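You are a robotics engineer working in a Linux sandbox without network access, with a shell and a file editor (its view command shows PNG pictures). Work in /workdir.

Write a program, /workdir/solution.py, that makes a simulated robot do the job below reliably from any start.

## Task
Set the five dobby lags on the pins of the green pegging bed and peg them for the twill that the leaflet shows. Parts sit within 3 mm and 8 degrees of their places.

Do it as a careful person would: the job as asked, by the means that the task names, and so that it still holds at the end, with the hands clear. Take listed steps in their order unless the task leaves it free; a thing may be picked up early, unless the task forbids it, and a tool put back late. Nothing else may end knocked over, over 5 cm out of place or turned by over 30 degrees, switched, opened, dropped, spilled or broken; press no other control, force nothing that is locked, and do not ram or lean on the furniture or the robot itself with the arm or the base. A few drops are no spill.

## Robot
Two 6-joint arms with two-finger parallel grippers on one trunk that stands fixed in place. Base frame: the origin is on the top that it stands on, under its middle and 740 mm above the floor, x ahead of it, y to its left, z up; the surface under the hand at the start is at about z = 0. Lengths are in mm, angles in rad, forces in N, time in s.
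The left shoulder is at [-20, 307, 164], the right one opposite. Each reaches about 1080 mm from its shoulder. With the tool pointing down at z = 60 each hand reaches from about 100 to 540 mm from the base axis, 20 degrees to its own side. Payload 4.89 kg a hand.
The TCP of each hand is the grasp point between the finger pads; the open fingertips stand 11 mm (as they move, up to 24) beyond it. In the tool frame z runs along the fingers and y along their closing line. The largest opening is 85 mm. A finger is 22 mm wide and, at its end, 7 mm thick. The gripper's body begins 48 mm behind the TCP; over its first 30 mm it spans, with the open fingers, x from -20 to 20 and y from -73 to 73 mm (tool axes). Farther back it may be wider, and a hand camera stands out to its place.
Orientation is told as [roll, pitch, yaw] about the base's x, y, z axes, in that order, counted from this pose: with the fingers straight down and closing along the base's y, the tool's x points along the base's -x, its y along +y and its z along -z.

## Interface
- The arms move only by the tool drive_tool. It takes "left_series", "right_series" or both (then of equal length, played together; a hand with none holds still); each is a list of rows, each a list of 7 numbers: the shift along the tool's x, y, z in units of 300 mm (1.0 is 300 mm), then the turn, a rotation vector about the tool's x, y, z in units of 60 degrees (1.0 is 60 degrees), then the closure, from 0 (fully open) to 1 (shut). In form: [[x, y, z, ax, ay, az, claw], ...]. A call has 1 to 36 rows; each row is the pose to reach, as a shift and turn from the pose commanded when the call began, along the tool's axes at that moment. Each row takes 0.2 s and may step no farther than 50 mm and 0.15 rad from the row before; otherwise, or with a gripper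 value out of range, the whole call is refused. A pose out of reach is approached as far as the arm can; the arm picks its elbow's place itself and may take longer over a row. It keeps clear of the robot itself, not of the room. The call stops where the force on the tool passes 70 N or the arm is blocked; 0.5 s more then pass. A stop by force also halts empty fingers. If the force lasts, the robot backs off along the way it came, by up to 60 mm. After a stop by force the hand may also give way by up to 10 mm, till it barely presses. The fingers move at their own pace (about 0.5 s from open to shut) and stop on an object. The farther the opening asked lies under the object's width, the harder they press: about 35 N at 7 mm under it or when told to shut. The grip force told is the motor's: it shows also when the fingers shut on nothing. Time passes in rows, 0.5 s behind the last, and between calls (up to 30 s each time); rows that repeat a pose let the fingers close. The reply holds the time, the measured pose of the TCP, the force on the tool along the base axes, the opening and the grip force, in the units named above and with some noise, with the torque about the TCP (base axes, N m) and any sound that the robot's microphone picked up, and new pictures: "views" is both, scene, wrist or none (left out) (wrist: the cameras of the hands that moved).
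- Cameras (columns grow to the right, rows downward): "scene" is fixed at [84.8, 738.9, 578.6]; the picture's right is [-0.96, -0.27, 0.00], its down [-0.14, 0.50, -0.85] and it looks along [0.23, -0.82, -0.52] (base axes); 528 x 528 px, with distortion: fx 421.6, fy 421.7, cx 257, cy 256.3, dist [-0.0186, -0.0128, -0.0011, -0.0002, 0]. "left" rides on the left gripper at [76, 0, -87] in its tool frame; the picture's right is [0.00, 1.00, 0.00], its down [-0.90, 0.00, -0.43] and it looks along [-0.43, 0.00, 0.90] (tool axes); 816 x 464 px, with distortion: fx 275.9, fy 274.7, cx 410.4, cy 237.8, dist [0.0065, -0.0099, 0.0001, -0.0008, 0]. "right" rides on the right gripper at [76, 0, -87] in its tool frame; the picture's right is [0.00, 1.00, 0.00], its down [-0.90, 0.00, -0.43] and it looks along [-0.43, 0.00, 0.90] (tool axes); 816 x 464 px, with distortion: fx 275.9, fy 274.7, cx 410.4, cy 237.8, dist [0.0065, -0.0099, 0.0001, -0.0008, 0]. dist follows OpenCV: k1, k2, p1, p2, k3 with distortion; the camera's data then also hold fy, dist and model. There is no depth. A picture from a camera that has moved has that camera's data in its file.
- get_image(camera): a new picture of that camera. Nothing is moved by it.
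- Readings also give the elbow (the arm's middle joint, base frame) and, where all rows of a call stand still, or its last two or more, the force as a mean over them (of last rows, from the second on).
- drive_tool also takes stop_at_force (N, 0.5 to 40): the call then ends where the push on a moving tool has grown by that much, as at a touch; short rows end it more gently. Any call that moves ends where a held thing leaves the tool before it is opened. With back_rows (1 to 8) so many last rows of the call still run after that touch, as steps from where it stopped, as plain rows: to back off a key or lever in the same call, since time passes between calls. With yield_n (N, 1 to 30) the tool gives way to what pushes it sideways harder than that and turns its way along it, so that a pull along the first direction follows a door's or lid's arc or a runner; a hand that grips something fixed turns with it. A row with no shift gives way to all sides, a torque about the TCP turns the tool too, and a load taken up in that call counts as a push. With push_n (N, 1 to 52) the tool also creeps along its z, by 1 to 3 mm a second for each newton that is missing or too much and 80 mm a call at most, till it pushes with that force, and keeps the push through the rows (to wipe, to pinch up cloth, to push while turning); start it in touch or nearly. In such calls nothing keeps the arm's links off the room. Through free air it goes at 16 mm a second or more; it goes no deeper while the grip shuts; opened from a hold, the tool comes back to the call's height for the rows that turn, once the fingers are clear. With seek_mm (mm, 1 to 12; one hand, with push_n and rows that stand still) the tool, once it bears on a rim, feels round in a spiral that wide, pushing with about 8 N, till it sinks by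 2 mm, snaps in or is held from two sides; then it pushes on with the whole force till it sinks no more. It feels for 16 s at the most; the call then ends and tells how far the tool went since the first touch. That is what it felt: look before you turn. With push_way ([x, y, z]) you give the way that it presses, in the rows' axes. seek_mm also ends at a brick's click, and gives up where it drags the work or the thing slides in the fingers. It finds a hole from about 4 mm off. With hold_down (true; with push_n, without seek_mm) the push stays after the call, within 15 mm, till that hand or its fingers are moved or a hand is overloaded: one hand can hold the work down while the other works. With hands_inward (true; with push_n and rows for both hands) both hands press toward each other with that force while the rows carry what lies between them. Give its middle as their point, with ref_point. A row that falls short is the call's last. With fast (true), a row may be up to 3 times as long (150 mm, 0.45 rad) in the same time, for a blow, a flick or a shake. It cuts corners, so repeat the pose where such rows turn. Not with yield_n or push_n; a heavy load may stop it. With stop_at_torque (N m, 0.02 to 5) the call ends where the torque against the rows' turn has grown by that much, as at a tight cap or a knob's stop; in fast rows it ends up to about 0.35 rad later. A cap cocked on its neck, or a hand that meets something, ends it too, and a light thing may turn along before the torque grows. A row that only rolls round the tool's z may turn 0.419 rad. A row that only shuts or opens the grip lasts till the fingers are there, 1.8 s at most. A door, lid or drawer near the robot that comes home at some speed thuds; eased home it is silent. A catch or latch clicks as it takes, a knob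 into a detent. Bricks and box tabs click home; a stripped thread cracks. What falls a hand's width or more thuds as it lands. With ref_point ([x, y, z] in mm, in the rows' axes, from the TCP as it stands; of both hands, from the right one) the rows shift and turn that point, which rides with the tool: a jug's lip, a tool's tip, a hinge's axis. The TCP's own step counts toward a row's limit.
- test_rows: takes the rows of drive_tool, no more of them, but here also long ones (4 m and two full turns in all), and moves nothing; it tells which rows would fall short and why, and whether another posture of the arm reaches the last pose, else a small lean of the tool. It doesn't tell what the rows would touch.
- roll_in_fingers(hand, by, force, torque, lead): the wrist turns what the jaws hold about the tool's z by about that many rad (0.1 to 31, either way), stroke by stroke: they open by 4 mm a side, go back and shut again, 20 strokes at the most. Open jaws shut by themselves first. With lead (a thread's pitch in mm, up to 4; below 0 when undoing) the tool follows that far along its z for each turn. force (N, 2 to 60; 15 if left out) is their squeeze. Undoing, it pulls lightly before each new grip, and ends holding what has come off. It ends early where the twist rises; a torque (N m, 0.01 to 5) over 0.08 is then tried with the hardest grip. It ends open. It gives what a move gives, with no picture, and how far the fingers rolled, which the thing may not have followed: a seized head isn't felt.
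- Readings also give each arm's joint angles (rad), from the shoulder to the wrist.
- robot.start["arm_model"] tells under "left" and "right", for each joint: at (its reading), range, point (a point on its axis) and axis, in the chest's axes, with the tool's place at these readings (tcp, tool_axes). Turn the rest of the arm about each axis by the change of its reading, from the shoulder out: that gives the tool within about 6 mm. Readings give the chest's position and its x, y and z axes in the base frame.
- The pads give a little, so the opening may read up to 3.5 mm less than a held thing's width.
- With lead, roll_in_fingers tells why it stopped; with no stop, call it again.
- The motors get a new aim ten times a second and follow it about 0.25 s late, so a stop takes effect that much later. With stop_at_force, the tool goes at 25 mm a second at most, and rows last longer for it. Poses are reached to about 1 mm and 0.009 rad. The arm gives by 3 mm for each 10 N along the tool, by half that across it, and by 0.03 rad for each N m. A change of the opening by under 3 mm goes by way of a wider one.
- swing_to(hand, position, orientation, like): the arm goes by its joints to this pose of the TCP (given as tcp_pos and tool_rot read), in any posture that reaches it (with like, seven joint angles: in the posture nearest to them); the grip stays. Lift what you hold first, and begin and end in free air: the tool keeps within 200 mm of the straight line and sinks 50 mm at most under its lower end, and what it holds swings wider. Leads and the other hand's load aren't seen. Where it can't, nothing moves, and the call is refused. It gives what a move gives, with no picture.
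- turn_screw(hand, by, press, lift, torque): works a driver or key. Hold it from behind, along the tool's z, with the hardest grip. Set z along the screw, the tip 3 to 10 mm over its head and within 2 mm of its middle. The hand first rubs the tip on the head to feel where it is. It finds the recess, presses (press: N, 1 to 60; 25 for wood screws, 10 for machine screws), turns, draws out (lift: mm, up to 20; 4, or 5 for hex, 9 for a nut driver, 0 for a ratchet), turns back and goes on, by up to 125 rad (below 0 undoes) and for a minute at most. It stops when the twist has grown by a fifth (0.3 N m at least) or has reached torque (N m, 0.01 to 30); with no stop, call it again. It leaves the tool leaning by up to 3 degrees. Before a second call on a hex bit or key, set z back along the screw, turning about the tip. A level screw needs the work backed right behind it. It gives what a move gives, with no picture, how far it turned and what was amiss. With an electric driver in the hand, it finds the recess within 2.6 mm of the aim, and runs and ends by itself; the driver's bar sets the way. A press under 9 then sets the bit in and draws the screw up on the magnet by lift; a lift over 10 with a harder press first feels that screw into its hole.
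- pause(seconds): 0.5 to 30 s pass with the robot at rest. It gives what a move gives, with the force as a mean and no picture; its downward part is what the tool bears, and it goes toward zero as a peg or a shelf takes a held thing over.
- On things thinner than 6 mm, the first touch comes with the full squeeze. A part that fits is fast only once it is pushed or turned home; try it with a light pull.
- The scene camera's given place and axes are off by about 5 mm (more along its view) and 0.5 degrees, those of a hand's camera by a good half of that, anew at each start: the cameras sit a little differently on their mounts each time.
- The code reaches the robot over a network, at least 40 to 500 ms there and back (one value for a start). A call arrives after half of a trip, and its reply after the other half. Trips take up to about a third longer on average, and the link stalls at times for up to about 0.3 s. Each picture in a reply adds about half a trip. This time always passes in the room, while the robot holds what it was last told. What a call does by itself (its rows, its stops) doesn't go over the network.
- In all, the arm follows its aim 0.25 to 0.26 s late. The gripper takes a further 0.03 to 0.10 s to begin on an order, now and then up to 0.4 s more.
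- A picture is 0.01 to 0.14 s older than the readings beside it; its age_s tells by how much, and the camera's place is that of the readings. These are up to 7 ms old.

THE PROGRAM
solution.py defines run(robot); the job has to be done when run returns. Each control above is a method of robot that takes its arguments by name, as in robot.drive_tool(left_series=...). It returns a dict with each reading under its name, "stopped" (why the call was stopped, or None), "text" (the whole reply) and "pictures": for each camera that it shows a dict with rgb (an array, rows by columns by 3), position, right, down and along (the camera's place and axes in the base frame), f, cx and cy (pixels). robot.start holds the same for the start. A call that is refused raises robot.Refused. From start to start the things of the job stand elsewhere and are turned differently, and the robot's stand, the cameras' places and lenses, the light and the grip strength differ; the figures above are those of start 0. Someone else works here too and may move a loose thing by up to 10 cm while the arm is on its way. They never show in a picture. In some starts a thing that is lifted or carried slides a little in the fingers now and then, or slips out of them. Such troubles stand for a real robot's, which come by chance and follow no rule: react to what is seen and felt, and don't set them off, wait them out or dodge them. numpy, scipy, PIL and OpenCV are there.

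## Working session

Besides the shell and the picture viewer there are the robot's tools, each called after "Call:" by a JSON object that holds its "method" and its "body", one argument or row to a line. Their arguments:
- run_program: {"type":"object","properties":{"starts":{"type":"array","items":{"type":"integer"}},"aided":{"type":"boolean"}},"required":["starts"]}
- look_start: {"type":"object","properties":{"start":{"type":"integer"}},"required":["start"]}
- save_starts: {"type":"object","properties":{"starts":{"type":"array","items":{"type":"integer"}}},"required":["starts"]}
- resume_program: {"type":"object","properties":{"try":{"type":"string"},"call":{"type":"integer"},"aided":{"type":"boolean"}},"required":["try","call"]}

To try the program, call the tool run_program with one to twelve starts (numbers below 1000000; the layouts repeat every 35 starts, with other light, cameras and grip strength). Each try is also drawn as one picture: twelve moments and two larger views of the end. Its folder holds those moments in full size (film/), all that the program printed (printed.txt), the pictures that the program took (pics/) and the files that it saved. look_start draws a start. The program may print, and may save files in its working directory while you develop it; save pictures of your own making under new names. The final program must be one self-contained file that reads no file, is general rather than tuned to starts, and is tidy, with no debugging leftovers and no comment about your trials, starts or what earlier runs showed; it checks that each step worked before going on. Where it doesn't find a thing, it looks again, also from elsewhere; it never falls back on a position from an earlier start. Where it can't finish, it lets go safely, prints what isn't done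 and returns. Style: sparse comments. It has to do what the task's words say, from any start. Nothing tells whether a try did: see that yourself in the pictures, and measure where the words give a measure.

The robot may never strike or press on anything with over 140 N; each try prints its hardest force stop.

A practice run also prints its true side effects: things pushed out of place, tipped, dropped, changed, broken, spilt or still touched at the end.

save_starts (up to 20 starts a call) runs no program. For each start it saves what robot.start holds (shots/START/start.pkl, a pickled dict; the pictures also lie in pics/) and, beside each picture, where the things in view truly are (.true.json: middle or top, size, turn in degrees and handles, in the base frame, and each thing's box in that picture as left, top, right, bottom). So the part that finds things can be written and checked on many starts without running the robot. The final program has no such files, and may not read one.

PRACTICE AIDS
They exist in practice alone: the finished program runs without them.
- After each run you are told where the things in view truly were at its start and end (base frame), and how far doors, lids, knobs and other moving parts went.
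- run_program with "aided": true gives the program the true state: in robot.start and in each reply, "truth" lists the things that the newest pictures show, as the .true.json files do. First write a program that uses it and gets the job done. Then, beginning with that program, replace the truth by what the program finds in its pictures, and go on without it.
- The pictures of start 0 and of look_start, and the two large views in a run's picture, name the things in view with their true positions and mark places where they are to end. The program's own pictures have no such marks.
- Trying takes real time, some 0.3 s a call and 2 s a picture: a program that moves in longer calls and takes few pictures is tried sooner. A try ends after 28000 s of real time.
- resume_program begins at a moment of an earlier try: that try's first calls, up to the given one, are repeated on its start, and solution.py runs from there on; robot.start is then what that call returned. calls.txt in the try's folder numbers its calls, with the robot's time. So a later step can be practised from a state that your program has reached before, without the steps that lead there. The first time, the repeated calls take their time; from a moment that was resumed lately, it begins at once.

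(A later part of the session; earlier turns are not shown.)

```bash
cd /workdir && cat src/c_leaflet.py src/d_bed.py src/m_motion.py
```

```text
# ---------------------------------------------------------------- the leaflet
# Its frame lies on the bench under the middle of its lower edge, with x pointing behind it.

SHEET = pose((0, 0, 2)) @ frame((0, 0, 0), -Y, (-np.sin(1.053), 0, np.cos(1.053)))
SHEET_WIDTH, SHEET_HEIGHT = 420, 301
DARK_PANELS = ([(44, 13), (159, 13), (159, 116), (44, 116)],
               [(-156, 127), (-31, 113), (-47, 14), (-172, 28)],
               [(-178, 236), (-79, 225), (-92, 145), (-192, 157)],
               [(-38, 234), (50, 220), (40, 145), (-51, 156)])


def leaflet_pieces(leaflet):
    return [apply(leaflet @ SHEET, corners((a, b, 0), (a + 71, b + 76, 0)))
            for a, b in product(range(-213, 213, 71), range(-2, 302, 76))]


def sheet_samples(step):
    """Points on the sheet, and 1 where it is paper or 0 where a picture is printed."""
    points = np.array(list(product(np.arange(-200, 201, step), np.arange(5, 245, step), [0.0])))
    inside = np.array([[cv2.pointPolygonTest(np.float32(panel), (float(a), float(b)), True)
                        for panel in DARK_PANELS] for a, b, _ in points]).max(1)
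    keep = (points[:, 0] < 70) | (points[:, 1] < 120)
    return apply(SHEET, points[keep]), ramp(inside[keep], 2, -2)


def leaflet_match(views, places, step, blur):
    """For each of the places (x, y, yaw), how well the sheet's pattern fits the views."""
    points, paper = sheet_samples(step)
    layers = [(v, cv2.GaussianBlur(v.layer("paper"), (0, 0), blur), v.free()) for v in views]

    def match(places):
        c, s = np.cos(places[:, 2:]), np.sin(places[:, 2:])
        world = np.stack([places[:, :1] + c * points[:, 0] - s * points[:, 1],
                          places[:, 1:2] + s * points[:, 0] + c * points[:, 1], points[:, 2] + 0 * c], -1)
        total, weight = 0, 0.3
        for view, light, free in layers:
            pixels = view.project(world)
            w, a = sample(free, pixels), sample(light, pixels)
            n = w.sum(1, keepdims=True) + 1e-6
            a, b = a - dot(w, a)[:, None] / n, paper - dot(w, paper)[:, None] / n
            share = n[:, 0] / len(points)
            total += share * dot(w * a, b) / np.sqrt((dot(w * a, a) + 0.02 * n[:, 0]) * dot(w * b, b) + 1e-6)
            weight += share
        return total / weight

    scores = np.concatenate([match(chunk) for chunk in np.array_split(places, len(places) // 2000 + 1)])
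    best = minimize(lambda p: -match(p[None])[0], places[scores.argmax()], method="Nelder-Mead", options=dict(
        initial_simplex=places[scores.argmax()] + np.vstack([np.zeros(3), np.diag([4, 4, 0.03])]), xatol=0.05))
    return best.x, -best.fun


def find_leaflet(views, near=None):
    if near is None:
        places = np.array(list(product(range(330, 700, 10), range(-400, 401, 12), np.arange(-0.36, 0.37, 0.09))))
        place = leaflet_match(views, places, 21, 2.5)[0]
    else:
        place = np.array([near[0, 3], near[1, 3], np.arctan2(near[1, 0], near[0, 0])])
    (x, y, yaw), score = leaflet_match(views, place[None], 5, 1.0)
    return pose((x, y, 0), (0, 0, yaw)), score


def read_plan(view, leaflet):
    """The colour for each (row, hole) that takes a peg, from the picture of the bed from above; None if unclear."""
    cells = list(product(range(ROWS), range(HOLES)))
    centres = np.array([(55.5 + 13.2 * hole, 32 + 19.05 * row, 0) for row, hole in cells])
    middle = np.array([(0, 0, 0), X, -X, Y, -Y])
    beside = np.array([6.2 * X, -6.2 * X, 4.6 * Y, -4.6 * Y])

    def seen(image, offsets):
        return view.sample(image, apply(leaflet @ SHEET, centres[:, None] + offsets)).mean(1)

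    rgb = view.layer("rgb")
    steps = np.arange(-5, 5.1, 0.5)
    shift = max(np.array(list(product(steps, steps, [0]))),
                key=lambda shift: (seen(rgb, beside + shift) - seen(rgb, middle + shift))[:, :2].sum())
    tint = np.log(seen(rgb, middle + shift) + 8)
    blue, red = (tint @ (-1, 0, 1) - 0.2) / 0.12, (tint @ (1, -2, 1) - 0.38) / 0.08
    plan = {cell: "blue" if b > 0 else "red" for cell, b, r in zip(cells, blue, red) if max(b, r) > 0}
    clear = (np.abs(np.maximum(blue, red)) > 1).all() and seen(view.free(), beside + shift).min() > 0.99
    return plan if plan and clear and seen(view.layer("wood"), beside[:2] + shift).mean() > 0.75 else None


# ---------------------------------------------------------------- the bed
# Its frame lies on the bench, with x along the lags and the numbered strip toward -y.

ROWS, HOLES = 5, 8
BED_TOP, LAG_TOP = 16, 32
ROW_Y = -68.5 + 40 * np.arange(ROWS)
HOLE_X = 28 * (np.arange(HOLES) - 3.5)
STRIP = [corners((-105.2, -105.5, 15.9), (105.2, -90.15, 16.35))]
BED = [corners((-121, -108.5, 1), (121, 110, 15.5))]
PINS = np.array(list(product(HOLE_X[[0, -1]], ROW_Y, [BED_TOP])))


def bed_area(leaflet):
    x, y = leaflet[:2, 3]
    return Area(leaflet, (max(x - 580, -25), y - 680), (x + 215, y + 640))


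def fit_bed(views, bed, reaches, spread=(10, 10, 0, 0, 0, 0.05)):
    return refine(bed, lambda T, reach: [edges(v, T, STRIP, "brass", reach, 4) for v in views], reaches, spread)


def find_bed(views, area):
    green, wood = (area.fuse(views, colour, 4, BED_TOP)[0] for colour in ("green", "wood"))
    score, bed = next(area.matches(
        4, 0, 196, np.radians(np.arange(0, 360, 4)),
        (green, lambda x, y: mean_over(patch(x, y, 120, 108)) - rim(x, y, 126, 114, 16)),
        (wood, lambda x, y: 0.6 * mean_over(patch(x, y + 98, 103, 6)) - 0.3 * mean_over(patch(x, y + 85, 103, 3)))))
    bed, fits = fit_bed(views, bed, (8, 4, 3))
    return bed if score > 0.6 and fits > 0.15 else None


def calibrate(views, bed):
    """Finds the bed and the errors of the cameras on their mounts together, from the strip."""
    cameras = list(dict.fromkeys(v.camera for v in views))
    before = [camera.error for camera in cameras]
    spread = (10, 10, 0, 0, 0, 0.05) + (2, 2, 2, 0.005, 0.005, 0.005) * len(cameras)
    x = np.zeros(len(spread))

    def errors(x):
        return {c: error @ nudge(d) for c, error, d in zip(cameras, before, x[6:].reshape(-1, 6))}

    def misses(x):
        T, error = bed @ nudge(x[:6]), errors(x)
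        return np.concatenate([m.misses(T, m.view.given @ error[m.view.camera]) for m in marks])

    for reach in (12, 8, 4, 2, 2):
        marks = [edges(v, bed @ nudge(x[:6]), STRIP, "brass", reach, 3) for v in views]
        x = adjust(misses, x, spread, reach / 4)
        for camera, error in errors(x).items():
            camera.error = error
    return bed @ nudge(x[:6]), (np.abs(misses(x)) < 1).sum() / (sum(m.sought for m in marks) + 1)


# ---------------------------------------------------------------- motion

FLOOR = 62  # all that lies or stands on the bench is lower than this


def other_hand(hand):
    return HANDS[hand == "left"]


def half_space(axis, at):
    """Everything beyond the plane where axis . point = at."""
    return Solid(frame(axis * at, np.roll(axis, 1), axis), (-4000, -4000, 0), (4000, 4000, 4000))


def room_solids(leaflet, side_wall=None):
    """The leaflet with its stand, the wall behind it and the wall to the right."""
    if leaflet is None:
        return [Solid(pose(), (380, -700, 0), (900, 700, 280)), half_space(X, 630), half_space(-Y, 500)]
    half = SHEET_WIDTH / 2
    return [Solid(leaflet @ SHEET, (-half, -20, -90), (half, SHEET_HEIGHT, 0)),
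            Solid(leaflet, (80, -half, 0), (200, half, 130)), half_space(X, leaflet[0, 3] + 195),
            half_space(-Y, max(500, 600 - leaflet[1, 3]) if side_wall is None else -side_wall)]


def straight(A, B, step=42):
    """Poses from A (left out) to B along a line."""
    length, angle = apart(A, B)
    share = np.linspace(0, 1, int(max(length / step, angle / 0.12)) + 2)[1:, None]
    T = np.tile(A, (len(share), 1, 1))
    turn = Rotation.from_matrix(A[:3, :3].T @ B[:3, :3]).as_rotvec()
    T[:, :3, :3] = A[:3, :3] @ Rotation.from_rotvec(share * turn).as_matrix()
    return shifted(T, share * (B - A)[:3, 3])


def above(T, load=None):
    """The tool's poses lifted to the height of free travel, square to the fingers' closing line."""
    low = apply(T, gripper_points(20, 16))[..., 2].min(-1)
    if load is not None:
        low = np.minimum(low, apply(T, load.core)[..., 2].min(-1) - load.radius)
    up = Z - T[..., 2:3, 1] * T[..., :3, 1]
    return shifted(T, up * (np.maximum(FLOOR + 4 - low, 0) / up[..., 2])[..., None])


class Arm:
    """One arm: its commanded pose, its grip, and paths that keep clear of the room."""

    def __init__(self, bot, hand):
        self.bot, self.hand = bot, hand
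        self.aim = self.pose
        self.claw = 0.0
        self.load = None
        self.failures = []

    @property
    def pose(self):
        return measured_pose(self.bot.reply, self.hand)

    @property
    def opening(self):
        return self.bot.reply[self.hand + "_opening"]

    @property
    def force(self):
        return np.array(self.bot.reply[self.hand + "_contact_force"])

    @property
    def joints(self):
        return joints(self.bot.reply, self.hand)

    @property
    def links(self):
        return forward(self.hand, self.joints)[1:]

    @property
    def other(self):
        return self.bot.arms[other_hand(self.hand)]

    def gaps(self, q, opening=85, load=None, other=None):
        """Room to spare at the joint angles q, to all there is; the last column is the hand's to the floor.

        The load's pose is given in the tool frame. Of several postures of the other arm the best counts.
        """
        T, a, b = forward(self.hand, q)
        i, j, gap = SELF_GAPS
        own = segment_distance(a[:, i], b[:, i], a[:, j], b[:, j]) - RADII[i] - RADII[j] - gap
        trunk = segment_distance(a[:, 2:, None], b[:, 2:, None], *TRUNK[:2]) - RADII[2:, None] - TRUNK[2] - 6
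        share = np.linspace(0, 1, 7)[:, None]
        points = [(a[:, 3:9, None] * share + b[:, 3:9, None] * (1 - share)).reshape(len(q), -1, 3),
                  apply(T, gripper_points(10 * round(opening / 10), 16))]
        radii = [np.repeat(RADII[3:9] + 8, 7), np.zeros(points[1].shape[1])]
        own, trunk = own.min(1), trunk.min((1, 2))
        across = np.full((len(q), 1), 99.0) if other is None else link_gap((a[:, None], b[:, None]), other) - 38
        if load is not None:
            points.append(apply(T, load.core[0] * share + load.core[1] * (1 - share)))
            radii.append(np.full(7, load.radius))
            c, d = points[2][:, :1], points[2][:, -1:]
            own = np.minimum(own, (segment_distance(a[:, :7], b[:, :7], c, d) - RADII[:7] - load.radius).min(1))
            trunk = np.minimum(trunk, (segment_distance(c, d, *TRUNK[:2]) - (55, 25) - load.radius).min(1))
            if other is not None:
                across = np.minimum(across, (segment_distance(c[:, None], d[:, None], *other) - RADII).min(-1)
                                    - load.radius - 10)
        points, radii = np.concatenate(points, 1), np.concatenate(radii)
        solids = [(s.distance(points) - radii).min(1) - 10 for s in self.bot.room]
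        heights = points[..., 2] - radii - FLOOR
        return np.stack([own, trunk, *solids, across.max(1), heights[:, :42].min(1) + 15, heights[:, 42:].min(1)], 1)

    def spare(self, poses, opening=85, load=None, other=None, low=False):
        """The least room to spare at each pose; low poses may lie under the floor of free travel."""
        q = inverse(self.hand, poses)
        ok = ~np.isnan(q).any(1)
        result = np.full(len(poses), -999.0)
        if ok.any():
            result[ok] = self.gaps(q[ok], opening, load)[:, :-1 if low else None].min(1)
        ok = result > 0
        if other is not None and ok.any():
            result[ok] = self.gaps(q[ok], opening, load, other)[:, :-1 if low else None].min(1)
        return result

    def effort(self, poses, start=None):
        change = inverse(self.hand, poses) - (self.joints if start is None else start)
        return np.nan_to_num(np.abs(change) @ (1.5, 1, 1, 1, 1.5, 0.5), nan=99)

    def dislike(self, poses):
        """A cost for being near poses at which something went wrong."""
        return sum(ramp(length, 60, 30) * (0.7 + 2.5 * ramp(angle, 0.7, 0.25))
                   for length, angle in (apart(poses, T) for T in self.failures))

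    def leg(self, A, B, by_joints):
        """Twice as many poses from A to B as rows are needed, turning as the joints would."""
        qa, qb = inverse(self.hand, np.array([A, B]), slack=0.06)
        if np.isnan(qa + qb).any():
            return None

        def poses(n):
            share = np.linspace(0, 1, n + 1)[:, None]
            T = forward(self.hand, qa + share * (qb - qa))[0]
            if not by_joints:
                T[:, :3, 3] = A[:3, 3] + share * (B - A)[:3, 3]
            return T

        trial = poses(16)
        lengths, angles = apart(trial[1:], trial[:-1])
        return poses(2 * int(16 * max(lengths.max() / 44, angles.max() / 0.122) + 1))

    def route(self, goal, other, start=None):
        """Rows from the commanded pose to the goal, or None."""
        start = self.aim if start is None else start
        opening = max(self.opening, 85 * (1 - self.claw))
        ends = inverse(self.hand, np.array([start, goal]), slack=0.06)
        if np.isnan(ends).any():
            return None
        first, last = self.gaps(ends, opening, self.load, other)
        if last[:-1].min() < -1.5:
            return None
        least = np.minimum(0, np.minimum(first, last) - 1)

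        def clear(A, B):
            for by_joints in (False, True):
                T = self.leg(A, B, by_joints)
                if T is None:
                    return None
                q = inverse(self.hand, T, slack=0.06)
                if np.abs(np.diff(q, axis=0)).max() < 0.3 and (
                        self.gaps(q, opening, self.load, other) >= least).all():
                    return T[2::2]
            return None

        def through(*stops):
            legs = []
            for A, B in zip((start,) + stops, stops + (goal,)):
                legs.append(clear(A, B))
                if legs[-1] is None:
                    return None
            return np.concatenate(legs)

        def ways():
            yield ()
            for z in (170, 260, 380):
                high = [shifted(T, Z * max(z - T[2, 3], 0)) for T in (start, goal)]
                yield from ((high[0],), (high[1],), tuple(high))
            random = np.random.default_rng(0)
            for k in range(150):
                hub = ends.mean(0) + random.normal(size=6) * (0.4, 0.25, 0.3, 0.3, 0.2, 0.6)
                hub = forward(self.hand, np.clip(hub, JOINT_LOW, JOINT_HIGH))[0]
                if self.spare(hub[None], opening, self.load, other)[0] > 0:
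                    yield (hub,) if k % 2 else (shifted(start, 90 * Z), hub, shifted(goal, 90 * Z))

        return next((rows for rows in (through(*stops) for stops in ways()) if rows is not None), None)

    def parks(self):
        """Poses to wait at, the best first."""
        poses = []
        for reach, z, angles in ((470, 380, (22, 8, -6, -19, -30, 45, 70)), (360, 480, (22, -6, -30, -50, 45, 70))):
            for angle in SIDE[self.hand] * np.radians(angles):
                at = shoulder(self.hand) * (1, 1, 0) + (reach * np.cos(angle), reach * np.sin(angle), z)
                poses.append(tool_pose(at, (0, 0, angle)))
        return np.array(poses)[self.spare(np.array(poses)) > 0]

    def parked_links(self):
        return forward(self.hand, inverse(self.hand, self.parks()))[1:]

    def park(self):
        for goal in self.parks():
            if apart(goal, self.aim)[0] < 10:
                return True
            rows = self.route(goal, self.other.links)
            if rows is not None:
                self.drive(rows)
                return True
        return False

    def travel(self, goal, then=(), look=False):
        """Goes to the goal through free air; the other arm makes way for that and for the poses in then."""
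        needed = forward(self.hand, inverse(self.hand, np.array([goal, *then]), slack=0.06))[1:]

        def way(other):
            return self.route(goal, other) if (link_gap(needed, other) > 37).all() else None

        rows = way(self.other.links)
        for retreat in (False, True):
            if rows is None and (not retreat or self.park()):
                for park in self.other.parks():
                    found = way(forward(self.other.hand, inverse(self.other.hand, park))[1:])
                    aside = None if found is None else self.other.route(park, self.links)
                    if aside is not None:
                        self.other.drive(aside)
                        rows = found
                        break
        view = None if rows is None else self.drive(rows, look=look)
        if apart(self.pose, goal)[0] > 10 or apart(self.pose, goal)[1] > 0.05 or (look and view is None):
            self.failures.append(goal)
            raise Trouble(f"the {self.hand} hand did not get to its goal")
        return view

    def drive(self, poses, look=False, **options):
        """Runs through the poses, one a row; gives the picture at their end if asked."""
        poses = np.concatenate([poses] + [poses[-1:]] * look)
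        while len(poses):
            steps = np.linalg.inv(self.aim) @ poses[:36]
            turns = Rotation.from_matrix(steps[:, :3, :3]).as_rotvec()
            n = next((k for k, turn in enumerate(turns) if norm(turn) > 2), len(steps))
            rows = np.c_[steps[:n, :3, 3] / 300, turns[:n] / (np.pi / 3), np.full(n, self.claw)].tolist()
            if look and n == len(poses):
                options["views"] = "wrist"
            self.bot.reply = self.bot.robot.drive_tool(**{self.hand + "_series": rows}, **options)
            if not self.follow(poses[n - 1], options):
                return None
            poses = poses[n:]
        return self.bot.view(self.hand, self.bot.reply) if look else None

    def follow(self, target, options):
        """Keeps track of the commanded pose, which the measured one shows only in steps."""
        stopped, pose_now = self.bot.reply["stopped"], self.pose
        pressed = norm(self.force) > 3
        way = (target - self.aim)[:3, 3]
        length, angle = apart(target, pose_now)
        if stopped and "stop_at_force" in options and norm(way) > 1:
            gone = (pose_now[:3, 3] - 0.3 * self.force * pressed - self.aim[:3, 3]) @ unit(way)
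            self.aim = shifted(target, unit(way) * (min(gone, norm(way)) - norm(way)))
        elif stopped or "push_n" in options or (not pressed and (length > 9 or angle > 0.045)):
            self.aim = pose_now
            return False
        else:
            gain = np.repeat([min(0.25 + norm(way) / 800, 0.6), 0.2], 3) * (not pressed)
            self.aim = target @ nudge(gain * difference(target, pose_now))
        return not stopped

    def slide(self, goal, step=42, **options):
        return self.drive(straight(self.aim, goal, step), **options)

    def feel(self, goal, force, step=4):
        """Goes toward the goal till something is in the way; tells how far short of it the hand stays."""
        way = unit((goal - self.aim)[:3, 3])
        self.slide(goal, step, stop_at_force=force)
        return (goal - self.pose)[:3, 3] @ way

    def settle(self, goal):
        for _ in range(3):
            length, angle = apart(self.pose, goal)
            if length > 0.8 or angle > 0.006:
                self.aim = self.aim @ nudge(0.7 * difference(self.aim, self.pose))
                self.drive(goal[None])

    def rise(self, look=False):
        """Lifts the hand and its load to the height of free travel."""
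        return self.slide(above(self.aim, self.load), 12, look=look)

    def grip(self, opening):
        self.claw = 1 - opening / 85
        self.drive(self.aim[None])


class Bot:
    def __init__(self, robot):
        self.robot, self.reply = robot, robot.start
        self.cameras = {name: Camera() for name in HANDS + ("scene",)}
        self.room = room_solids(None)
        self.arms = {hand: Arm(self, hand) for hand in HANDS}

    def view(self, name, reply=None):
        if reply is None:
            reply = dict(self.reply, pictures=self.robot.get_image(camera=name)["pictures"])
        return View(name, reply, self.cameras[name])
```

```bash
cd /workdir && cat src/n_plan.py
```

```text
# ---------------------------------------------------------------- what is where

@dataclass(eq=False)
class Place:
    """Where a part belongs, in the bed's frame."""
    kind: type
    colour: str
    at: tuple
    name: str
    filled: bool = False


class Bench:
    """What is known of the things on the bench."""

    def __init__(self):
        self.area = self.bed = self.rack = self.board = None
        self.places = [Place(Lag, "wood", (0, y, LAG_TOP), f"lag {row + 1}") for row, y in enumerate(ROW_Y)]
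        self.loose = []

    def seat(self, place):
        return place.kind(place.colour, self.bed @ pose(place.at))

    def seated(self, kind=Part):
        return [self.seat(p) for p in self.places if p.filled and issubclass(p.kind, kind)]

    def open_places(self, part):
        """Those that the part can go to now: pegs wait till all lags are set."""
        waiting = [p for p in self.places if not p.filled]
        return [p for p in waiting if p.colour == part.colour and p.kind is waiting[0].kind]

    def solids(self, without=None):
        """All that a hand may meet low down; flat tops are set a little low, as they may be skimmed."""
        solids = [Solid(self.bed, (-122, -110, -9), (122, 110, BED_TOP - 1.5))]
        solids += [Solid(self.bed @ pose(pin), (0, 0, 0), (0, 0, 11), 3.5) for pin in PINS]
        if self.board is not None:
            solids.append(Solid(self.board, (-121, -136, -9), (121, 136, PLATE - 1.5)))
        if self.rack is not None:
            solids.append(Solid(self.rack, (-95, -125, -33), (95, 125, PLATE - RACK_TOP - 1.5)))
            solids += [Solid(self.rack, (-80, y - 11, -33), (80, y + 11, -0.5)) for y in RACK_HOLES[:4, 1]]
        return solids + [part.solid() for part in self.seated() + self.loose if part is not without]

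    def floor(self, points):
        """The height of the bench, or of the board where that lies."""
        return 0 * points[..., 2] if self.board is None else PLATE * within(self.board, points, (120, 135))

    def in_the_way(self, part):
        """Whether it lies over one of the places to be filled next."""
        waiting = [self.seat(p) for p in self.places if not p.filled]
        return any(segment_distance(*seat.core, *part.core) < seat.radius + part.radius + 8
                   for seat in waiting if type(seat) is type(waiting[0]))

    def shows_seated(self, place, views):
        for view in views:
            view.hide([self.seat(p).pieces[0] for p in self.places if p.filled and p.kind is Peg and p is not place])
        return self.seat(place).sits(views)

    def enter(self, part):
        """Lists a part that was seen, instead of what was known there."""
        same = [p for p in self.loose if p.meets(part)]
        part.tries = max(p.tries for p in same + [part])
        self.loose = [p for p in self.loose if p not in same]
        for place in self.places:
            if self.seat(place).matches(part):
                place.filled = True
                return
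        self.loose.append(part)

    def notice(self, views, area, kinds=(Lag, Peg)):
        """Renews the list of loose parts from what the views show of the area; gives the parts seen."""
        def shown(part):
            return area.holds(part.middle) and sum(
                v.sample(v.free(area.leaflet), part.middle) > 0.99 for v in views) > 1

        found = find_lags(views, area, self.bed, self.seated(Lag)) if Lag in kinds else []
        found += find_pegs(views, area, self.seated(Peg)) if Peg in kinds else []
        found = [part for part in found if shown(part) or not nearest(self.loose, part, 30)]
        self.loose = [p for p in self.loose if not (isinstance(p, kinds) and shown(p) and p.cover(views) < 0.3)]
        for part in found:
            self.enter(part)
        return found


def nearest(parts, part, reach):
    near = [p for p in parts if p.colour == part.colour and norm(p.middle - part.middle) < reach]
    return min(near, key=lambda p: norm(p.middle - part.middle), default=None)


# ---------------------------------------------------------------- choosing grasps

@dataclass
class Stop:
    """A pose at which an arm takes a part or lets it go."""
    cost: float
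    arm: Arm
    T: np.ndarray
    opening: float
    width: float
    place: Place = None


def clearance(points, solids):
    """The least distance of each set of points from the solids and the bench, up to 5 mm."""
    result = np.minimum(points[..., 2].min(1) + 1.5, 5)
    owner, column = np.nonzero(points[..., 2] < 80)
    points = points[owner, column]
    low, high = points.min(0, initial=9999) - 5, points.max(0, initial=-9999) + 5
    for solid in solids:
        if (solid.centre + solid.extent > low).all() and (solid.centre - solid.extent < high).all():
            near = np.flatnonzero(np.abs(points[:, 0] - solid.centre[0]) < solid.extent[0] + 5)
            near = near[(np.abs(points[near, 1:] - solid.centre[1:]) < solid.extent[1:] + 5).all(1)]
            np.minimum.at(result, owner[near], solid.distance(points[near]))
    return result


@lru_cache(None)
def swept_points(opening, width):
    """Points on the gripper as it is open and as it holds a part."""
    fingers = [skin(*box, 4) for box in gripper_boxes(width)[:8]]
    return np.vstack([gripper_points(opening, 4), *fingers])


def stops(arm, poses, costs, opening, width, solids, load=None, start=None, extra=np.zeros((0, 3)), places=None):
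    """Yields the poses at which the arm has room to work, the cheapest first."""
    points = np.vstack([swept_points(opening, width), extra])
    effort = arm.effort(poses, start)
    costs = costs + 0.1 * effort + arm.dislike(above(poses)) + np.maximum(-SIDE[arm.hand] * poses[:, 1, 3], 0) / 400
    order = [k for k in np.argsort(costs) if effort[k] < 99]
    ready, other = [], arm.other.parked_links()
    for first in range(0, len(order), 24):
        chunk = np.array(order[first:first + 24])
        while ready and ready[0][0] <= costs[chunk[0]]:
            yield heapq.heappop(ready)[2]
        spare = np.minimum(arm.spare(poses[chunk], opening, load, other, low=True),
                           arm.spare(above(poses[chunk], load), opening, load, other))
        chunk, spare = chunk[spare > 0], spare[spare > 0]
        for k, gap, clear in zip(chunk, spare, clearance(apply(poses[chunk], points), solids) if len(chunk) else []):
            if clear > 0.2:
                cost = costs[k] + 1.5 * max(2.5 - clear, 0) + 0.3 * (5 - clear) + 0.4 * max(3 - gap, 0)
                heapq.heappush(ready, (cost, k, Stop(cost, arm, poses[k], opening, width, places and places[k])))
    yield from (stop for _, _, stop in sorted(ready))


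def way_in(bench, arm, held, places, solids, start=None):
    """The best pose at which to let a held part into one of the places, or None."""
    short = max(held.ledge + 0.7 - tip_height(np.linalg.inv(held.T)), 0)
    if not places or short > 5:
        return None
    places, spins = zip(*product(places, held.spins))
    poses = np.array([bench.bed @ pose(np.add(p.at, short * Z), (0, 0, spin)) for p, spin in zip(places, spins)])
    costs = np.full(len(poses), 0.25 * short)
    return next(stops(arm, poses @ np.linalg.inv(held.T), costs, held.width + 5, held.width, solids, held, start,
                      places=places), None)


def ways_aside(bench, arm, held, width, solids, start=None):
    """Yields poses at which to lay a held part down in an open spot."""
    x, y, yaw = combinations(np.arange(190, bench.area.high[0] - 240, 50), np.arange(-500, 501, 50),
                             np.arange(12) * np.pi / 6)
    spots = np.c_[x, y, bench.floor(np.c_[x, y, 0 * x])]
    room = np.min([s.distance(spots + 9 * Z) for s in solids if s.centre[2] + s.extent[2] > PLATE], 0)
    turns = tool_turns(0 * yaw + np.clip(held.level_lean(), -0.6, 0.6), yaw, held.tipping_roll())
    low = apply(turns[0], np.vstack([swept_points(width + 8, width), *held.pieces]))[:, 2].min()
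    poses = shifted(turns, spots + (0.5 - low) * Z - apply(turns, [held.middle])[:, 0] * (1, 1, 0))
    margin = np.vstack([held.core[0] * t + held.core[1] * (1 - t) + 22 * np.outer([1, -1], way) @ turns[0, :3, :3]
                        for t in np.linspace(0, 1, 20) for way in (X, Y)])
    costs = (140 - np.minimum(room, 140)) / 25 + norm(spots - (330, 0, 0)) / 300
    return stops(arm, poses[room > 35], costs[room > 35], width + 8, width, solids, held, start, margin)


def best_grasp(part, arms, solids, onward, suits=lambda poses, width: np.full(len(poses), True)):
    """The cheapest grasp together with what onward(arm, held part, width, joints) makes of it, or None."""
    lists = [stops(arm, poses[ok], costs[ok] + extra, width + margin, width, solids)
             for poses, costs, width in part.grasps() for ok in [suits(poses, width)] if ok.any()
             for arm in arms for margin, extra in ((18, 0), (8, 1), (4.5, 2.5))]
    best, total, known = None, np.inf, {}
    for grasp in heapq.merge(*lists, key=lambda stop: stop.cost):
        held = part.seen_from(grasp.T).gripped()
        key = (grasp.arm, tuple(np.round(held.core.ravel())))
        if grasp.cost + 0.5 > total or len(known) > (40 if best is None else 12):
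            break
        if key not in known:
            known[key] = then = onward(grasp.arm, held, grasp.width, inverse(grasp.arm.hand, grasp.T))
            if then is not None and grasp.cost + then.cost < total:
                best, total = replace(grasp, place=then.place), grasp.cost + then.cost
    return best


def direct_grasp(bench, part, arms, solids):
    """A grasp with which the part can be put straight into a place."""
    def suits(poses, width):
        central = norm(apply(poses, [TIP * Z])[:, 0] - part.middle) < 90
        return (width == part.width) & central & (poses[:, :3, 2] @ part.T[:3, 2] < -0.55)

    places = bench.open_places(part)
    return best_grasp(part, arms, solids, lambda arm, held, width, start: way_in(
        bench, arm, held, places, solids, start), suits) if places else None


def choose_grasp(bench, part, arms, solids):
    """A direct grasp if there is one, else one with which to lay the part where it is easier to take."""
    def suits(poses, width):
        return np.abs([part.seen_from(T).level_lean() for T in poses]) < 1.05

    def aside(arm, held, width, start):
        return next(ways_aside(bench, arm, held, width, solids, start), None)

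    return direct_grasp(bench, part, arms, solids) or best_grasp(part, arms, solids, aside, suits)


def choose_spot(bench, arm, width, arms):
    """Where to lay the held part down, if it may be so that it can be taken on from there."""
    solids = bench.solids()
    spots = list(islice(ways_aside(bench, arm, arm.load, width, solids), 30))
    for spot in spots:
        part = arm.load.at(spot.T @ arm.load.T)
        part = part.at_rest(bench.floor(part.middle))
        if not bench.open_places(part) or direct_grasp(bench, part, arms, solids):
            return spot
    return spots[0] if spots else None


def choose_push(bench, part, arms, solids):
    """Where to set the fingers and how far to move them, to push the part to where it can be taken; or None.

    The fingers push shut, or astride a lag with one of them in the gap beside it.
    """
    points = np.vstack([np.vstack(part.pieces), part.middle])
    ways = [sign * unit(axis * (1, 1, 0)) for axis in (part.axis, bench.bed[:3, 0]) for sign in (1, -1)]
    for length, way in product((45, 70, 100, 135, 170, 210, 250), ways):
        steps = np.outer(np.linspace(0, length, length // 8), way)
        if norm(way) < 0.5 or clearance(points + steps[:, None], solids).min() < -2:
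            continue
        behind = part.middle + way * (((points - part.middle) @ way).min() - 15) - 2 * Z
        options = []
        for arm, (opening, sides) in product(arms, ((0, both_ways(2, 4)), (29, (18, 20, 22, -18, -20, -22)))):
            side, flip = combinations(sides, (0, np.pi))
            turns = tool_turns(0 * side, heading(way) + flip)
            for stop in stops(arm, shifted(turns, behind + side[:, None] * turns[:, :3, 1]), 0 * side, opening,
                              opening, solids):
                path = shifted(np.tile(stop.T, (len(steps), 1, 1)), steps)
                clear = clearance(apply(path, gripper_points(opening, 4)), solids).min()
                reached = arm.spare(np.vstack([path, above(path)]), opening, None, arm.other.parked_links(), low=True)
                if clear > 0.2 and reached.min() > 0:
                    options.append(replace(stop, cost=stop.cost - clear))
        moved = part.at(shifted(part.T, steps[-1] - 4 * way))
        if clearance(np.vstack(moved.pieces)[None] - 3 * Z, solids)[0] > 0:
            moved = moved.at_rest(bench.floor(moved.middle))
        if options and choose_grasp(bench, moved, arms, solids):
            return min(options, key=lambda stop: stop.cost), steps[-1]
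    return None
```

```bash
cd /workdir && cat src/p_job.py exp/log.py
```

```text
# ---------------------------------------------------------------- looking round

SURVEY = [(470, 400, 280, 0.15), (370, 380, 250, 0.45), (270, 130, 250, 0.45), (430, 110, 270, 0.1)]
STRIP_VIEWS = [(0, (40, 0, 80)), (0.45, (20, 0, 70)), (0, (50, 30, 140)),
               (-0.35, (60, 0, 90)), (0, (40, -30, 80)), (0.45, (20, 0, 70))]
WIDE = [(30, -80, 210), (30, 80, 210)]
ALL_ROUND = np.arange(12) * np.pi / 6
CAMERA = np.array([76.0, 0, -87])


class Eyes:
    """Takes the hand cameras to where they see what is needed."""

    def __init__(self, bot, bench):
        self.bot, self.bench = bot, bench
        self.random = np.random.default_rng(1)

    def first_of(self, arm, poses):
        """A view from the first of the poses that the arm gets to, as a list of one or none."""
        for goal in poses[arm.spare(poses, load=arm.load) > 0][:3]:
            with suppress(Trouble):
                return [arm.travel(goal, look=True)]
        return []

    def hidden(self, poses, target):
        eyes = apply(poses, [CAMERA])
        posts = np.array([shoulder(hand) for hand in HANDS] + [(-12, 0, 100)])
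        behind = (segment_distance(eyes, target, posts * (1, 1, 0), posts) < (68, 68, 50)).any(1)
        share = np.linspace(0.1, 1, 10)[:, None]
        return behind | (self.bot.room[0].distance(eyes * share + target * (1 - share)) < 0).any(1)

    def look_at(self, target, spots, yaws=ALL_ROUND, arms=None, whim=0.0):
        """Views in which the target lies at each of the spots of the tool frame."""
        lean, yaw, scale = combinations(both_ways(0.3, 0.55), yaws, (1, 1.5, 2.2))
        turns = tool_turns(lean, yaw) @ pose((0, 0, TIP))
        poses = np.stack([shifted(turns, target - apply(turns, np.outer(scale, spot)[:, None])[:, 0])
                          for spot in spots], 1)
        flat, options = poses.reshape(-1, 4, 4), []
        for arm in arms or self.bot.arms.values():
            spare = arm.spare(flat, load=arm.load).reshape(len(yaw), -1).min(1)
            each = 5 * self.hidden(flat, target) + arm.dislike(flat) + 0.06 * arm.effort(flat)
            costs = (each.reshape(len(yaw), -1).sum(1) + 2.5 * np.abs(lean) + 4 * (scale - 1)
                     + whim * self.random.random(len(yaw)))
            options += [(costs[k], arm, poses[k]) for k in np.flatnonzero(spare > 0)]
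        options = ((arm, poses) for _, arm, poses in sorted(options, key=lambda option: option[0])
                   if arm.spare(poses, load=arm.load, other=arm.other.parked_links()).min() > 0)
        for arm, poses in islice(options, 4):
            with suppress(Trouble):
                poses = poses[np.argsort(arm.effort(poses))]
                return [arm.travel(T, poses, look=True) for T in poses]
        raise Trouble("no view of it can be had")

    def find_leaflet(self):
        views = [self.bot.view(name, self.bot.robot.start) for name in self.bot.cameras]
        for attempt in range(3):
            leaflet, score = find_leaflet(views)
            if score > 0.45:
                return leaflet
            for hand, arm in self.bot.arms.items():
                views += self.first_of(arm, np.array([
                    tool_pose((x, SIDE[hand] * (90 + 70 * attempt), 420), (0, -0.1, 0)) for x in (350, 300, 400)]))
                arm.park()
            views.append(self.bot.view("scene"))
        raise Trouble("the leaflet was not found")

    def survey(self, shift):
        views = []
        for hand in HANDS[::-1]:
            arm = self.bot.arms[hand]
            for x, y, z, lean in SURVEY:
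                views += self.first_of(arm, np.array([
                    tool_pose((x + dx - shift, SIDE[hand] * (y - dy), z + shift), (0, lean, 0))
                    for dy in range(0, 161, 40) for dx in both_ways(30)]))
            arm.park()
        return views

    def strip_views(self, bed):
        views = []
        for arm in self.bot.arms.values():
            for k, (lean, spot) in enumerate(STRIP_VIEWS):
                yaws, leans = combinations(k - 2.5 + np.array(both_ways(0.2, 0.4)), (lean, lean / 2, 0))
                turns = tool_turns(leans, yaws) @ pose((0, 0, TIP))
                views += self.first_of(arm, shifted(turns, apply(bed, STRIP[0]).mean(0) - apply(turns, [spot])[:, 0]))
            arm.park()
        return views

    def read_plan(self, leaflet):
        for x, y, z in ((-70, -100, 170), (-70, -100, 200), (-100, -70, 190), (-50, -120, 230), (-120, -110, 160)):
            for arm in self.bot.arms.values():
                for view in self.first_of(arm, (leaflet @ tool_pose((x, y, z), (0, -0.7, 0)))[None]):
                    plan = read_plan(view, leaflet)
                    if plan:
                        return plan
        raise Trouble("the leaflet could not be read")

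    def get_bearings(self):
        """Finds the fixed things, the errors of the cameras, the loose parts and the plan."""
        bot, bench = self.bot, self.bench
        leaflet = self.find_leaflet()
        bot.room = room_solids(leaflet)
        for shift in (0, 40, 80):
            views = self.survey(shift)
            balance(views, bed_area(leaflet))
            bed = find_bed(views, bed_area(leaflet))
            if bed is not None:
                bench.bed, fits = calibrate(self.strip_views(bed) + views, bed)
                debug("calibration", fits, bench.bed)  # DEBUG
                if fits > 0.5:
                    break
        else:
            raise Trouble("the bed was not found")
        leaflet = find_leaflet(views, leaflet)[0]
        bot.room = room_solids(leaflet, find_side_wall(views, leaflet))
        bench.area = bed_area(leaflet)
        bench.rack = find_rack(views, bench.area)
        bench.board = find_board(views, bench.area, bench.rack)
        bench.places += [Place(Peg, colour, (HOLE_X[hole], ROW_Y[row], LAG_TOP),
                               f"the {colour} peg in hole {hole} of lag {row + 1}")
                         for (row, hole), colour in self.read_plan(leaflet).items()]
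        bench.notice(views, bench.area)
        remember(leaflet, bot.room, bench)  # DEBUG
        debug("found", len(bench.loose), bench.rack, bench.board)  # DEBUG

    def look_round(self, point, whim=0.0):
        point = np.r_[point[:2], 15]
        views = self.look_at(point, WIDE, whim=whim)
        self.bench.notice(views, self.bench.area.around(point, 230))

    def search(self, near, enough):
        """Looks at the bench piece by piece, beginning near a point, till enough() holds."""
        area = self.bench.area
        points = area.grid(170, 15).reshape(-1, 3) + np.r_[self.random.uniform(30, 110, 2), 0]
        for point in sorted(points[area.holds(points)], key=lambda point: norm(point - near)):
            if not enough() and all(solid.distance(point) > 0 for solid in self.bot.room):
                with suppress(Trouble):
                    self.look_round(point, whim=2)

    def inspect(self, part):
        """The part as close views show it, with its neighbours."""
        bench = self.bench
        views = self.look_at(part.middle, part.spots, part.look_yaws(), whim=min(part.tries - 1, 2) * 1.5)
        if bench.rack is not None:
            rack, fits = fit_rack(views, bench.rack, (4, 3))
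            bench.rack = rack if fits > 0.6 else bench.rack
        bench.loose.remove(part)
        if isinstance(part, Peg):
            seen = nearest(bench.notice(views, bench.area.around(part.middle, 75), (Peg,)), part, 25)
        else:
            fits, T = fit_lag(views, part.T)
            seen = part.at(T) if fits > 0.7 else None
        if seen is None:
            raise Trouble("it is no longer there")
        seen.tries = part.tries
        bench.enter(seen)
        debug("inspect", seen.colour, seen.T, seen.cover(views))  # DEBUG
        return seen

    def verify(self, place, views):
        """Keeps the place as filled only if the views, or else closer ones, show its part sitting there."""
        part = self.bench.seat(place)
        debug("  check", place.name, truth_of(self.bot, part))  # DEBUG
        if not self.bench.shows_seated(place, views):
            place.filled = self.bench.shows_seated(place, self.look_at(part.middle, part.spots, part.look_yaws()))
            debug("  closer", place.filled)  # DEBUG
        if not place.filled:
            raise Trouble(f"{place.name} does not sit")

    def bed_marks(self, views):
        """Marks that tell where the bed is: its strip, and the open holes of the lags on it."""
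        filled = [p.at for p in self.bench.places if p.filled]
        centres = [(x, y, LAG_TOP - 1.3) for x, y in product(HOLE_X[1:-1], ROW_Y)
                   if (0, y, LAG_TOP) in filled and (x, y, LAG_TOP) not in filled]
        return lambda T, reach: [marks for v in views for marks in (
            edges(v, T, STRIP, "brass", reach, 8), holes(v, T, np.reshape(centres, (-1, 3)), reach))]

    def bed_is_still(self, view):
        bed = self.bench.bed
        if sum(marks.sought for marks in self.bed_marks([view])(bed, 3)) < 16:
            return True
        seen, fits = refine(bed, self.bed_marks([view]), (5, 3, 2), (2, 2, 0, 0, 0, 0.01))
        debug("  bed", fits, difference(bed, seen))  # DEBUG
        return fits > 0.25 and norm(apply(seen, PINS) - apply(bed, PINS)).max() < 2

    def find_bed_again(self, arms=None):
        bench = self.bench
        for whim in (0, 3, 3):
            views = self.look_at(bench.bed[:3, 3], WIDE, arms=arms, whim=whim)
            guesses = (lambda: bench.bed, lambda: find_bed(views, bench.area.around(bench.bed[:3, 3], 330)))
            for guess in filter(lambda T: T is not None, (make() for make in guesses)):
                bed, fits = refine(guess, self.bed_marks(views), (8, 5, 3, 2), (5, 5, 0, 0, 0, 0.03))
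                debug("  bed again", fits, difference(bench.bed, bed))  # DEBUG
                if fits > 0.5:
                    bench.bed = bed
                    return views
        raise Trouble("the bed was not found again")


# ---------------------------------------------------------------- the work

class Job:
    def __init__(self, robot):
        self.bot, self.bench = Bot(robot), Bench()
        self.eyes = Eyes(self.bot, self.bench)
        self.arms = list(self.bot.arms.values())
        self.last_seen = np.array([350.0, 0, 0])

    def take(self, part, grasp):
        arm = grasp.arm
        debug("take", arm.hand, grasp.cost, grasp.opening, grasp.width, grasp.T, grasp.place and grasp.place.name)  # DEBUG
        arm.claw = 1 - grasp.opening / 85
        view = arm.travel(above(grasp.T), [grasp.T], look=True)
        seen = part.refit([view], (6, 3, 2), np.r_[2 - 1.5 * np.abs(part.T[2, :3]), 0, 0, 0])
        debug("  hover", seen.cover([view]), difference(part.T, seen.T)[:3])  # DEBUG
        if view.sample(view.free(), part.middle) > 0.99 and (
                seen.cover([view]) < 0.45 or norm(seen.middle - part.middle) > 3):
            raise Trouble("it has moved")
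        self.lower(arm, grasp.T)
        if arm.force[2] > 2.5:
            arm.slide(shifted(arm.pose, 0.8 * Z))
        arm.grip(0)
        debug("  shut", arm.opening, arm.force)  # DEBUG
        if not 6 < arm.opening < grasp.width + 5:
            arm.failures.append(above(grasp.T))
            arm.grip(grasp.opening)
            raise Trouble("the fingers did not shut on it")
        self.bench.loose.remove(part)
        arm.load = part.seen_from(arm.pose).gripped()

    def lower(self, arm, goal):
        arm.settle(above(goal))
        short = arm.feel(goal, 5)
        debug("  down", short, arm.force, difference(goal, arm.pose))  # DEBUG
        if short > 3:
            arm.failures.append(above(goal))
            raise Trouble("the fingers met something")

    def push(self, part):
        """Pushes a part that the fingers cannot get round; where it ends has to be seen."""
        plan = choose_push(self.bench, part, self.arms, self.bench.solids(without=part)) if part.tries > 2 else None
        if plan is None:
            raise Trouble("there is no room to take it")
        start, shift = plan
        debug("PUSH", start.arm.hand, start.opening, start.T, shift)  # DEBUG
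        start.arm.claw = 1 - start.opening / 85
        start.arm.travel(above(start.T), [start.T, shifted(start.T, shift)])
        self.lower(start.arm, start.T)
        short = start.arm.feel(shifted(start.T, shift), 12)
        debug("  pushed", short, start.arm.force)  # DEBUG
        start.arm.slide(shifted(start.arm.aim, -3 * unit(shift)))
        start.arm.rise()
        self.last_seen = part.middle + shift - short * unit(shift)
        self.eyes.look_round(self.last_seen)

    def holds_well(self, arm, view):
        """Whether it is known how the part lies in the fingers; follows a slide that can be measured."""
        if arm.opening < 5:
            raise Trouble("it slipped from the fingers")
        if view is None:
            raise Trouble("it caught on something")
        before = arm.load.at(view.tool @ arm.load.T)
        seen = before.followed(view, [p for p in self.bench.seated() + self.bench.loose if p.colour == before.colour])
        debug("  load", arm.opening, seen and difference(before.T, seen.T)[[0, 2, 4]], truth_of(self.bot, before))  # DEBUG
        if seen not in (before, None):
            arm.load = seen.seen_from(view.tool)
        view.hide(before.pieces)
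        return seen is not None and abs(arm.opening - before.width) < 1.5

    def aim_at_place(self, arm):
        """Brings the held part over an open place, till neither it nor the bed is seen to shift."""
        bed_found = False
        for _ in range(5):
            load = arm.load
            stop = way_in(self.bench, arm, load, self.bench.open_places(load), self.bench.solids())
            if stop is None:
                break
            try:
                view = arm.travel(above(stop.T, load), [stop.T], look=True)
            except Trouble:
                if arm.opening < 5:
                    raise
                continue
            if not self.holds_well(arm, view):
                break
            if not bed_found and not self.eyes.bed_is_still(view):
                self.eyes.find_bed_again([arm])
                bed_found = True
            elif arm.load is load:
                return stop
        return None

    def insert(self, arm, stop, seek):
        """Lowers the held part into its place; tells whether it went in."""
        depth = arm.load.depth
        near = shifted(stop.T, (depth + 4) * Z)
        if arm.feel(near, 5, step=5) < 2:
            arm.settle(near)
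            debug("  near", difference(near, arm.pose))  # DEBUG
            arm.feel(shifted(stop.T, -2 * Z), 10, step=3)
        debug("  in", stop.place.name, stop.cost, (arm.pose - stop.T)[:3, 3], arm.force, self.bot.reply["stopped"])  # DEBUG
        if seek and 7 < (arm.pose - stop.T)[2, 3] < depth + 3:
            arm.drive(np.array([arm.aim] * 3), push_n=12, seek_mm=5, push_way=(-arm.aim[2, :3]).tolist())
            debug("  seek", (arm.pose - stop.T)[:3, 3], arm.force, self.bot.reply["stopped"])  # DEBUG
        return (arm.pose - stop.T)[2, 3] < 7 and arm.opening > 5

    def let_go(self, arm, opening):
        arm.slide(shifted(arm.aim, Z * max((arm.pose - arm.aim)[2, 3], 0)))
        arm.grip(opening)
        arm.load = None

    def set_in_place(self, arm):
        for attempt in range(3):
            stop = self.aim_at_place(arm)
            if stop is None:
                return False
            if self.insert(arm, stop, seek=attempt > 0):
                self.let_go(arm, stop.opening)
                stop.place.filled = True
                self.last_seen = arm.pose[:3, 3]
                self.eyes.verify(stop.place, list(filter(None, [arm.rise(look=True)])))
                return True
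            arm.rise()
        return False

    def lay_aside(self, arm):
        stop = choose_spot(self.bench, arm, round(arm.opening), self.arms)
        if stop is None:
            raise Trouble("there is no spot to lay it down")
        debug("aside", stop.T)  # DEBUG
        arm.travel(above(stop.T, arm.load), [stop.T])
        arm.feel(shifted(stop.T, -2 * Z), 3, step=3)
        part = arm.load.at(arm.pose @ arm.load.T)
        self.let_go(arm, stop.opening)
        self.bench.loose.append(part.at_rest(self.bench.floor(part.middle)))
        self.last_seen = part.middle
        arm.rise()

    def bring(self, part):
        """Takes the part a step toward its place."""
        self.last_seen = part.middle
        part = self.eyes.inspect(part)
        if part not in self.bench.loose:
            return
        grasp = choose_grasp(self.bench, part, self.arms, self.bench.solids(without=part))
        if grasp is None:
            return self.push(part)
        arm = grasp.arm
        self.take(part, grasp)
        if not (self.holds_well(arm, arm.rise(look=True)) and grasp.place and self.set_in_place(arm)):
            self.lay_aside(arm)

    def free_hands(self):
        """Lays down what is held, and lifts the hands."""
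        for arm in self.arms:
            for _ in range(3):
                if arm.load is not None and arm.opening > 5:
                    arm.rise()
                    with suppress(Trouble):
                        self.lay_aside(arm)
            if arm.load is not None:
                self.last_seen = arm.pose[:3, 3]
                if arm.opening > 5:
                    arm.feel(shifted(arm.aim, -Z * arm.aim[2, 3]), 3)
                self.let_go(arm, arm.opening + 8)
            arm.rise()

    def next_part(self):
        """First what lies in the way; then lags that no other lies on; then pegs, the standing ones first."""
        bench = self.bench

        def order(part):
            covered = any(p.middle[2] > part.middle[2] + 3 and segment_distance(*p.core, *part.core) < 22
                          for p in bench.loose if isinstance(p, Lag))
            return (part.tries // 2, not bench.in_the_way(part), covered, part.T[2, 2] < 0.9,
                    -round(part.T[2, 3] / 6), norm(part.middle - self.last_seen))

        return min((p for p in bench.loose if p.tries < 8 and (bench.open_places(p) or bench.in_the_way(p))),
                   key=order, default=None)

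    def check_all(self):
        self.last_seen = self.bench.bed[:3, 3]
        views = self.eyes.find_bed_again()
        for place in self.bench.places:
            self.eyes.verify(place, views)

    def work(self):
        self.eyes.get_bearings()
        vain_searches = 0
        for _ in range(80):
            part = self.next_part()
            try:
                if all(place.filled for place in self.bench.places):
                    return self.check_all()
                if part is not None:
                    part.tries += 1
                    self.bring(part)
                elif vain_searches < 2:
                    debug("SEARCH")  # DEBUG
                    self.eyes.search(self.last_seen, self.next_part)
                    vain_searches += self.next_part() is None
                else:
                    break
            except (Trouble, self.bot.robot.Refused) as trouble:
                debug("TROUBLE", trouble, self.bot.reply["stopped"])  # DEBUG
                self.free_hands()
                with suppress(Trouble):
                    self.eyes.look_round(self.last_seen)
        raise Trouble("not every part could be found, set and checked")


def run(robot):
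    robot = logged(robot)  # DEBUG
    job = Job(robot)
    try:
        job.work()
    except (Trouble, robot.Refused) as trouble:
        print("Stopped:", trouble)
    with suppress(Trouble, robot.Refused):
        job.free_hands()
        for arm in job.arms:
            arm.park()
    missing = [place.name for place in job.bench.places if not place.filled]
    print("Not done: " + ", ".join(missing) if missing else "The lags are set and pegged.")
import pickle, time
STATE = {}
class Logged:
    def __init__(s,r):
        s.r=r; s.start=r.start; s.Refused=r.Refused; s.f=open('log.pkl','wb'); s.n=0; s.put('start',{},r.start)
    def put(s,n,kw,rep):
        rep=dict(rep); rep['pictures']={k:{a:b for a,b in p.items() if a!='rgb'} for k,p in rep.get('pictures',{}).items()}
        pickle.dump((n,kw,rep),s.f); s.f.flush()
    def __getattr__(s,n):
        def call(**kw):
            try: rep=getattr(s.r,n)(**kw)
            except s.r.Refused as e:
                print('REFUSED',n,e); s.n+=1; s.put(n,kw,dict(refused=str(e))); raise
            s.n+=1; STATE['n']=s.n; s.put(n,kw,rep)
            if 'short' in rep.get('text',''): print('SHORT',s.n,[l for l in rep['text'].split('\n') if 'short' in l])
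            return rep
        return call
def logged(r): return r if type(r).__name__=='Replay' else Logged(r)
def show(x):
    if isinstance(x,np.ndarray) and x.shape==(4,4):
        return '<%.1f %.1f %.1f tilt %.0f yaw %.1f>'%(*x[:3,3],np.degrees(np.arccos(np.clip(x[2,2],-1,1))),np.degrees(np.arctan2(x[1,0],x[0,0])))
    if isinstance(x,np.ndarray):
        if x.shape==(6,): x=np.r_[x[:3],np.degrees(x[3:])]
        return '['+' '.join('%.2f'%v if abs(v)<.5 else '%.1f'%v for v in x.ravel())+']'
    if isinstance(x,(float,np.floating)): return '%.2f'%x
    return str(x)[:110]
def debug(*a):
    line=' '.join([str(STATE.get('n',STATE.get('m',0))),*map(show,a)])
    if 'n' not in STATE or a[0][:3].isupper(): print(line[:100] if 'n' in STATE else line,flush=True)
    if 'n' in STATE:
        with open('debug.txt','a') as f: f.write(line+'\n')
def remember(leaflet,room,bench):
    if 'n' in STATE: pickle.dump(dict(leaflet=leaflet,bed=bench.bed,rack=bench.rack,board=bench.board,room=[(s.T,s.half) for s in room],loose=[(p.colour,p.T) for p in bench.loose]),open('world.pkl','wb'))
def truth_of(bot,part):
    c=apply(part.T,[(0,0,-8 if isinstance(part,Lag) else 2.5)])[0]
    if 'n' in STATE and 'fits' not in STATE: STATE['fits']=open('fits.pkl','wb')
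    if 'n' in STATE: pickle.dump((STATE['n'],part.colour,part.T,{h:(c_.error,c_.cast) for h,c_ in bot.cameras.items()}),STATE['fits']); STATE['fits'].flush()
    if norm(c)==0: return ''
    ts=[t for t in bot.reply.get('truth',[]) if part.colour in t['name']]
    if not ts: return ''
    t=min(ts,key=lambda t:norm(c-t['centre'])); return '' if norm(c-t['centre'])>(60 if isinstance(part,Lag) else 24) else 'TRUE '+show((t['centre']-c)@part.T[:3,:3])+' tilt %s'%t['tilt']
```

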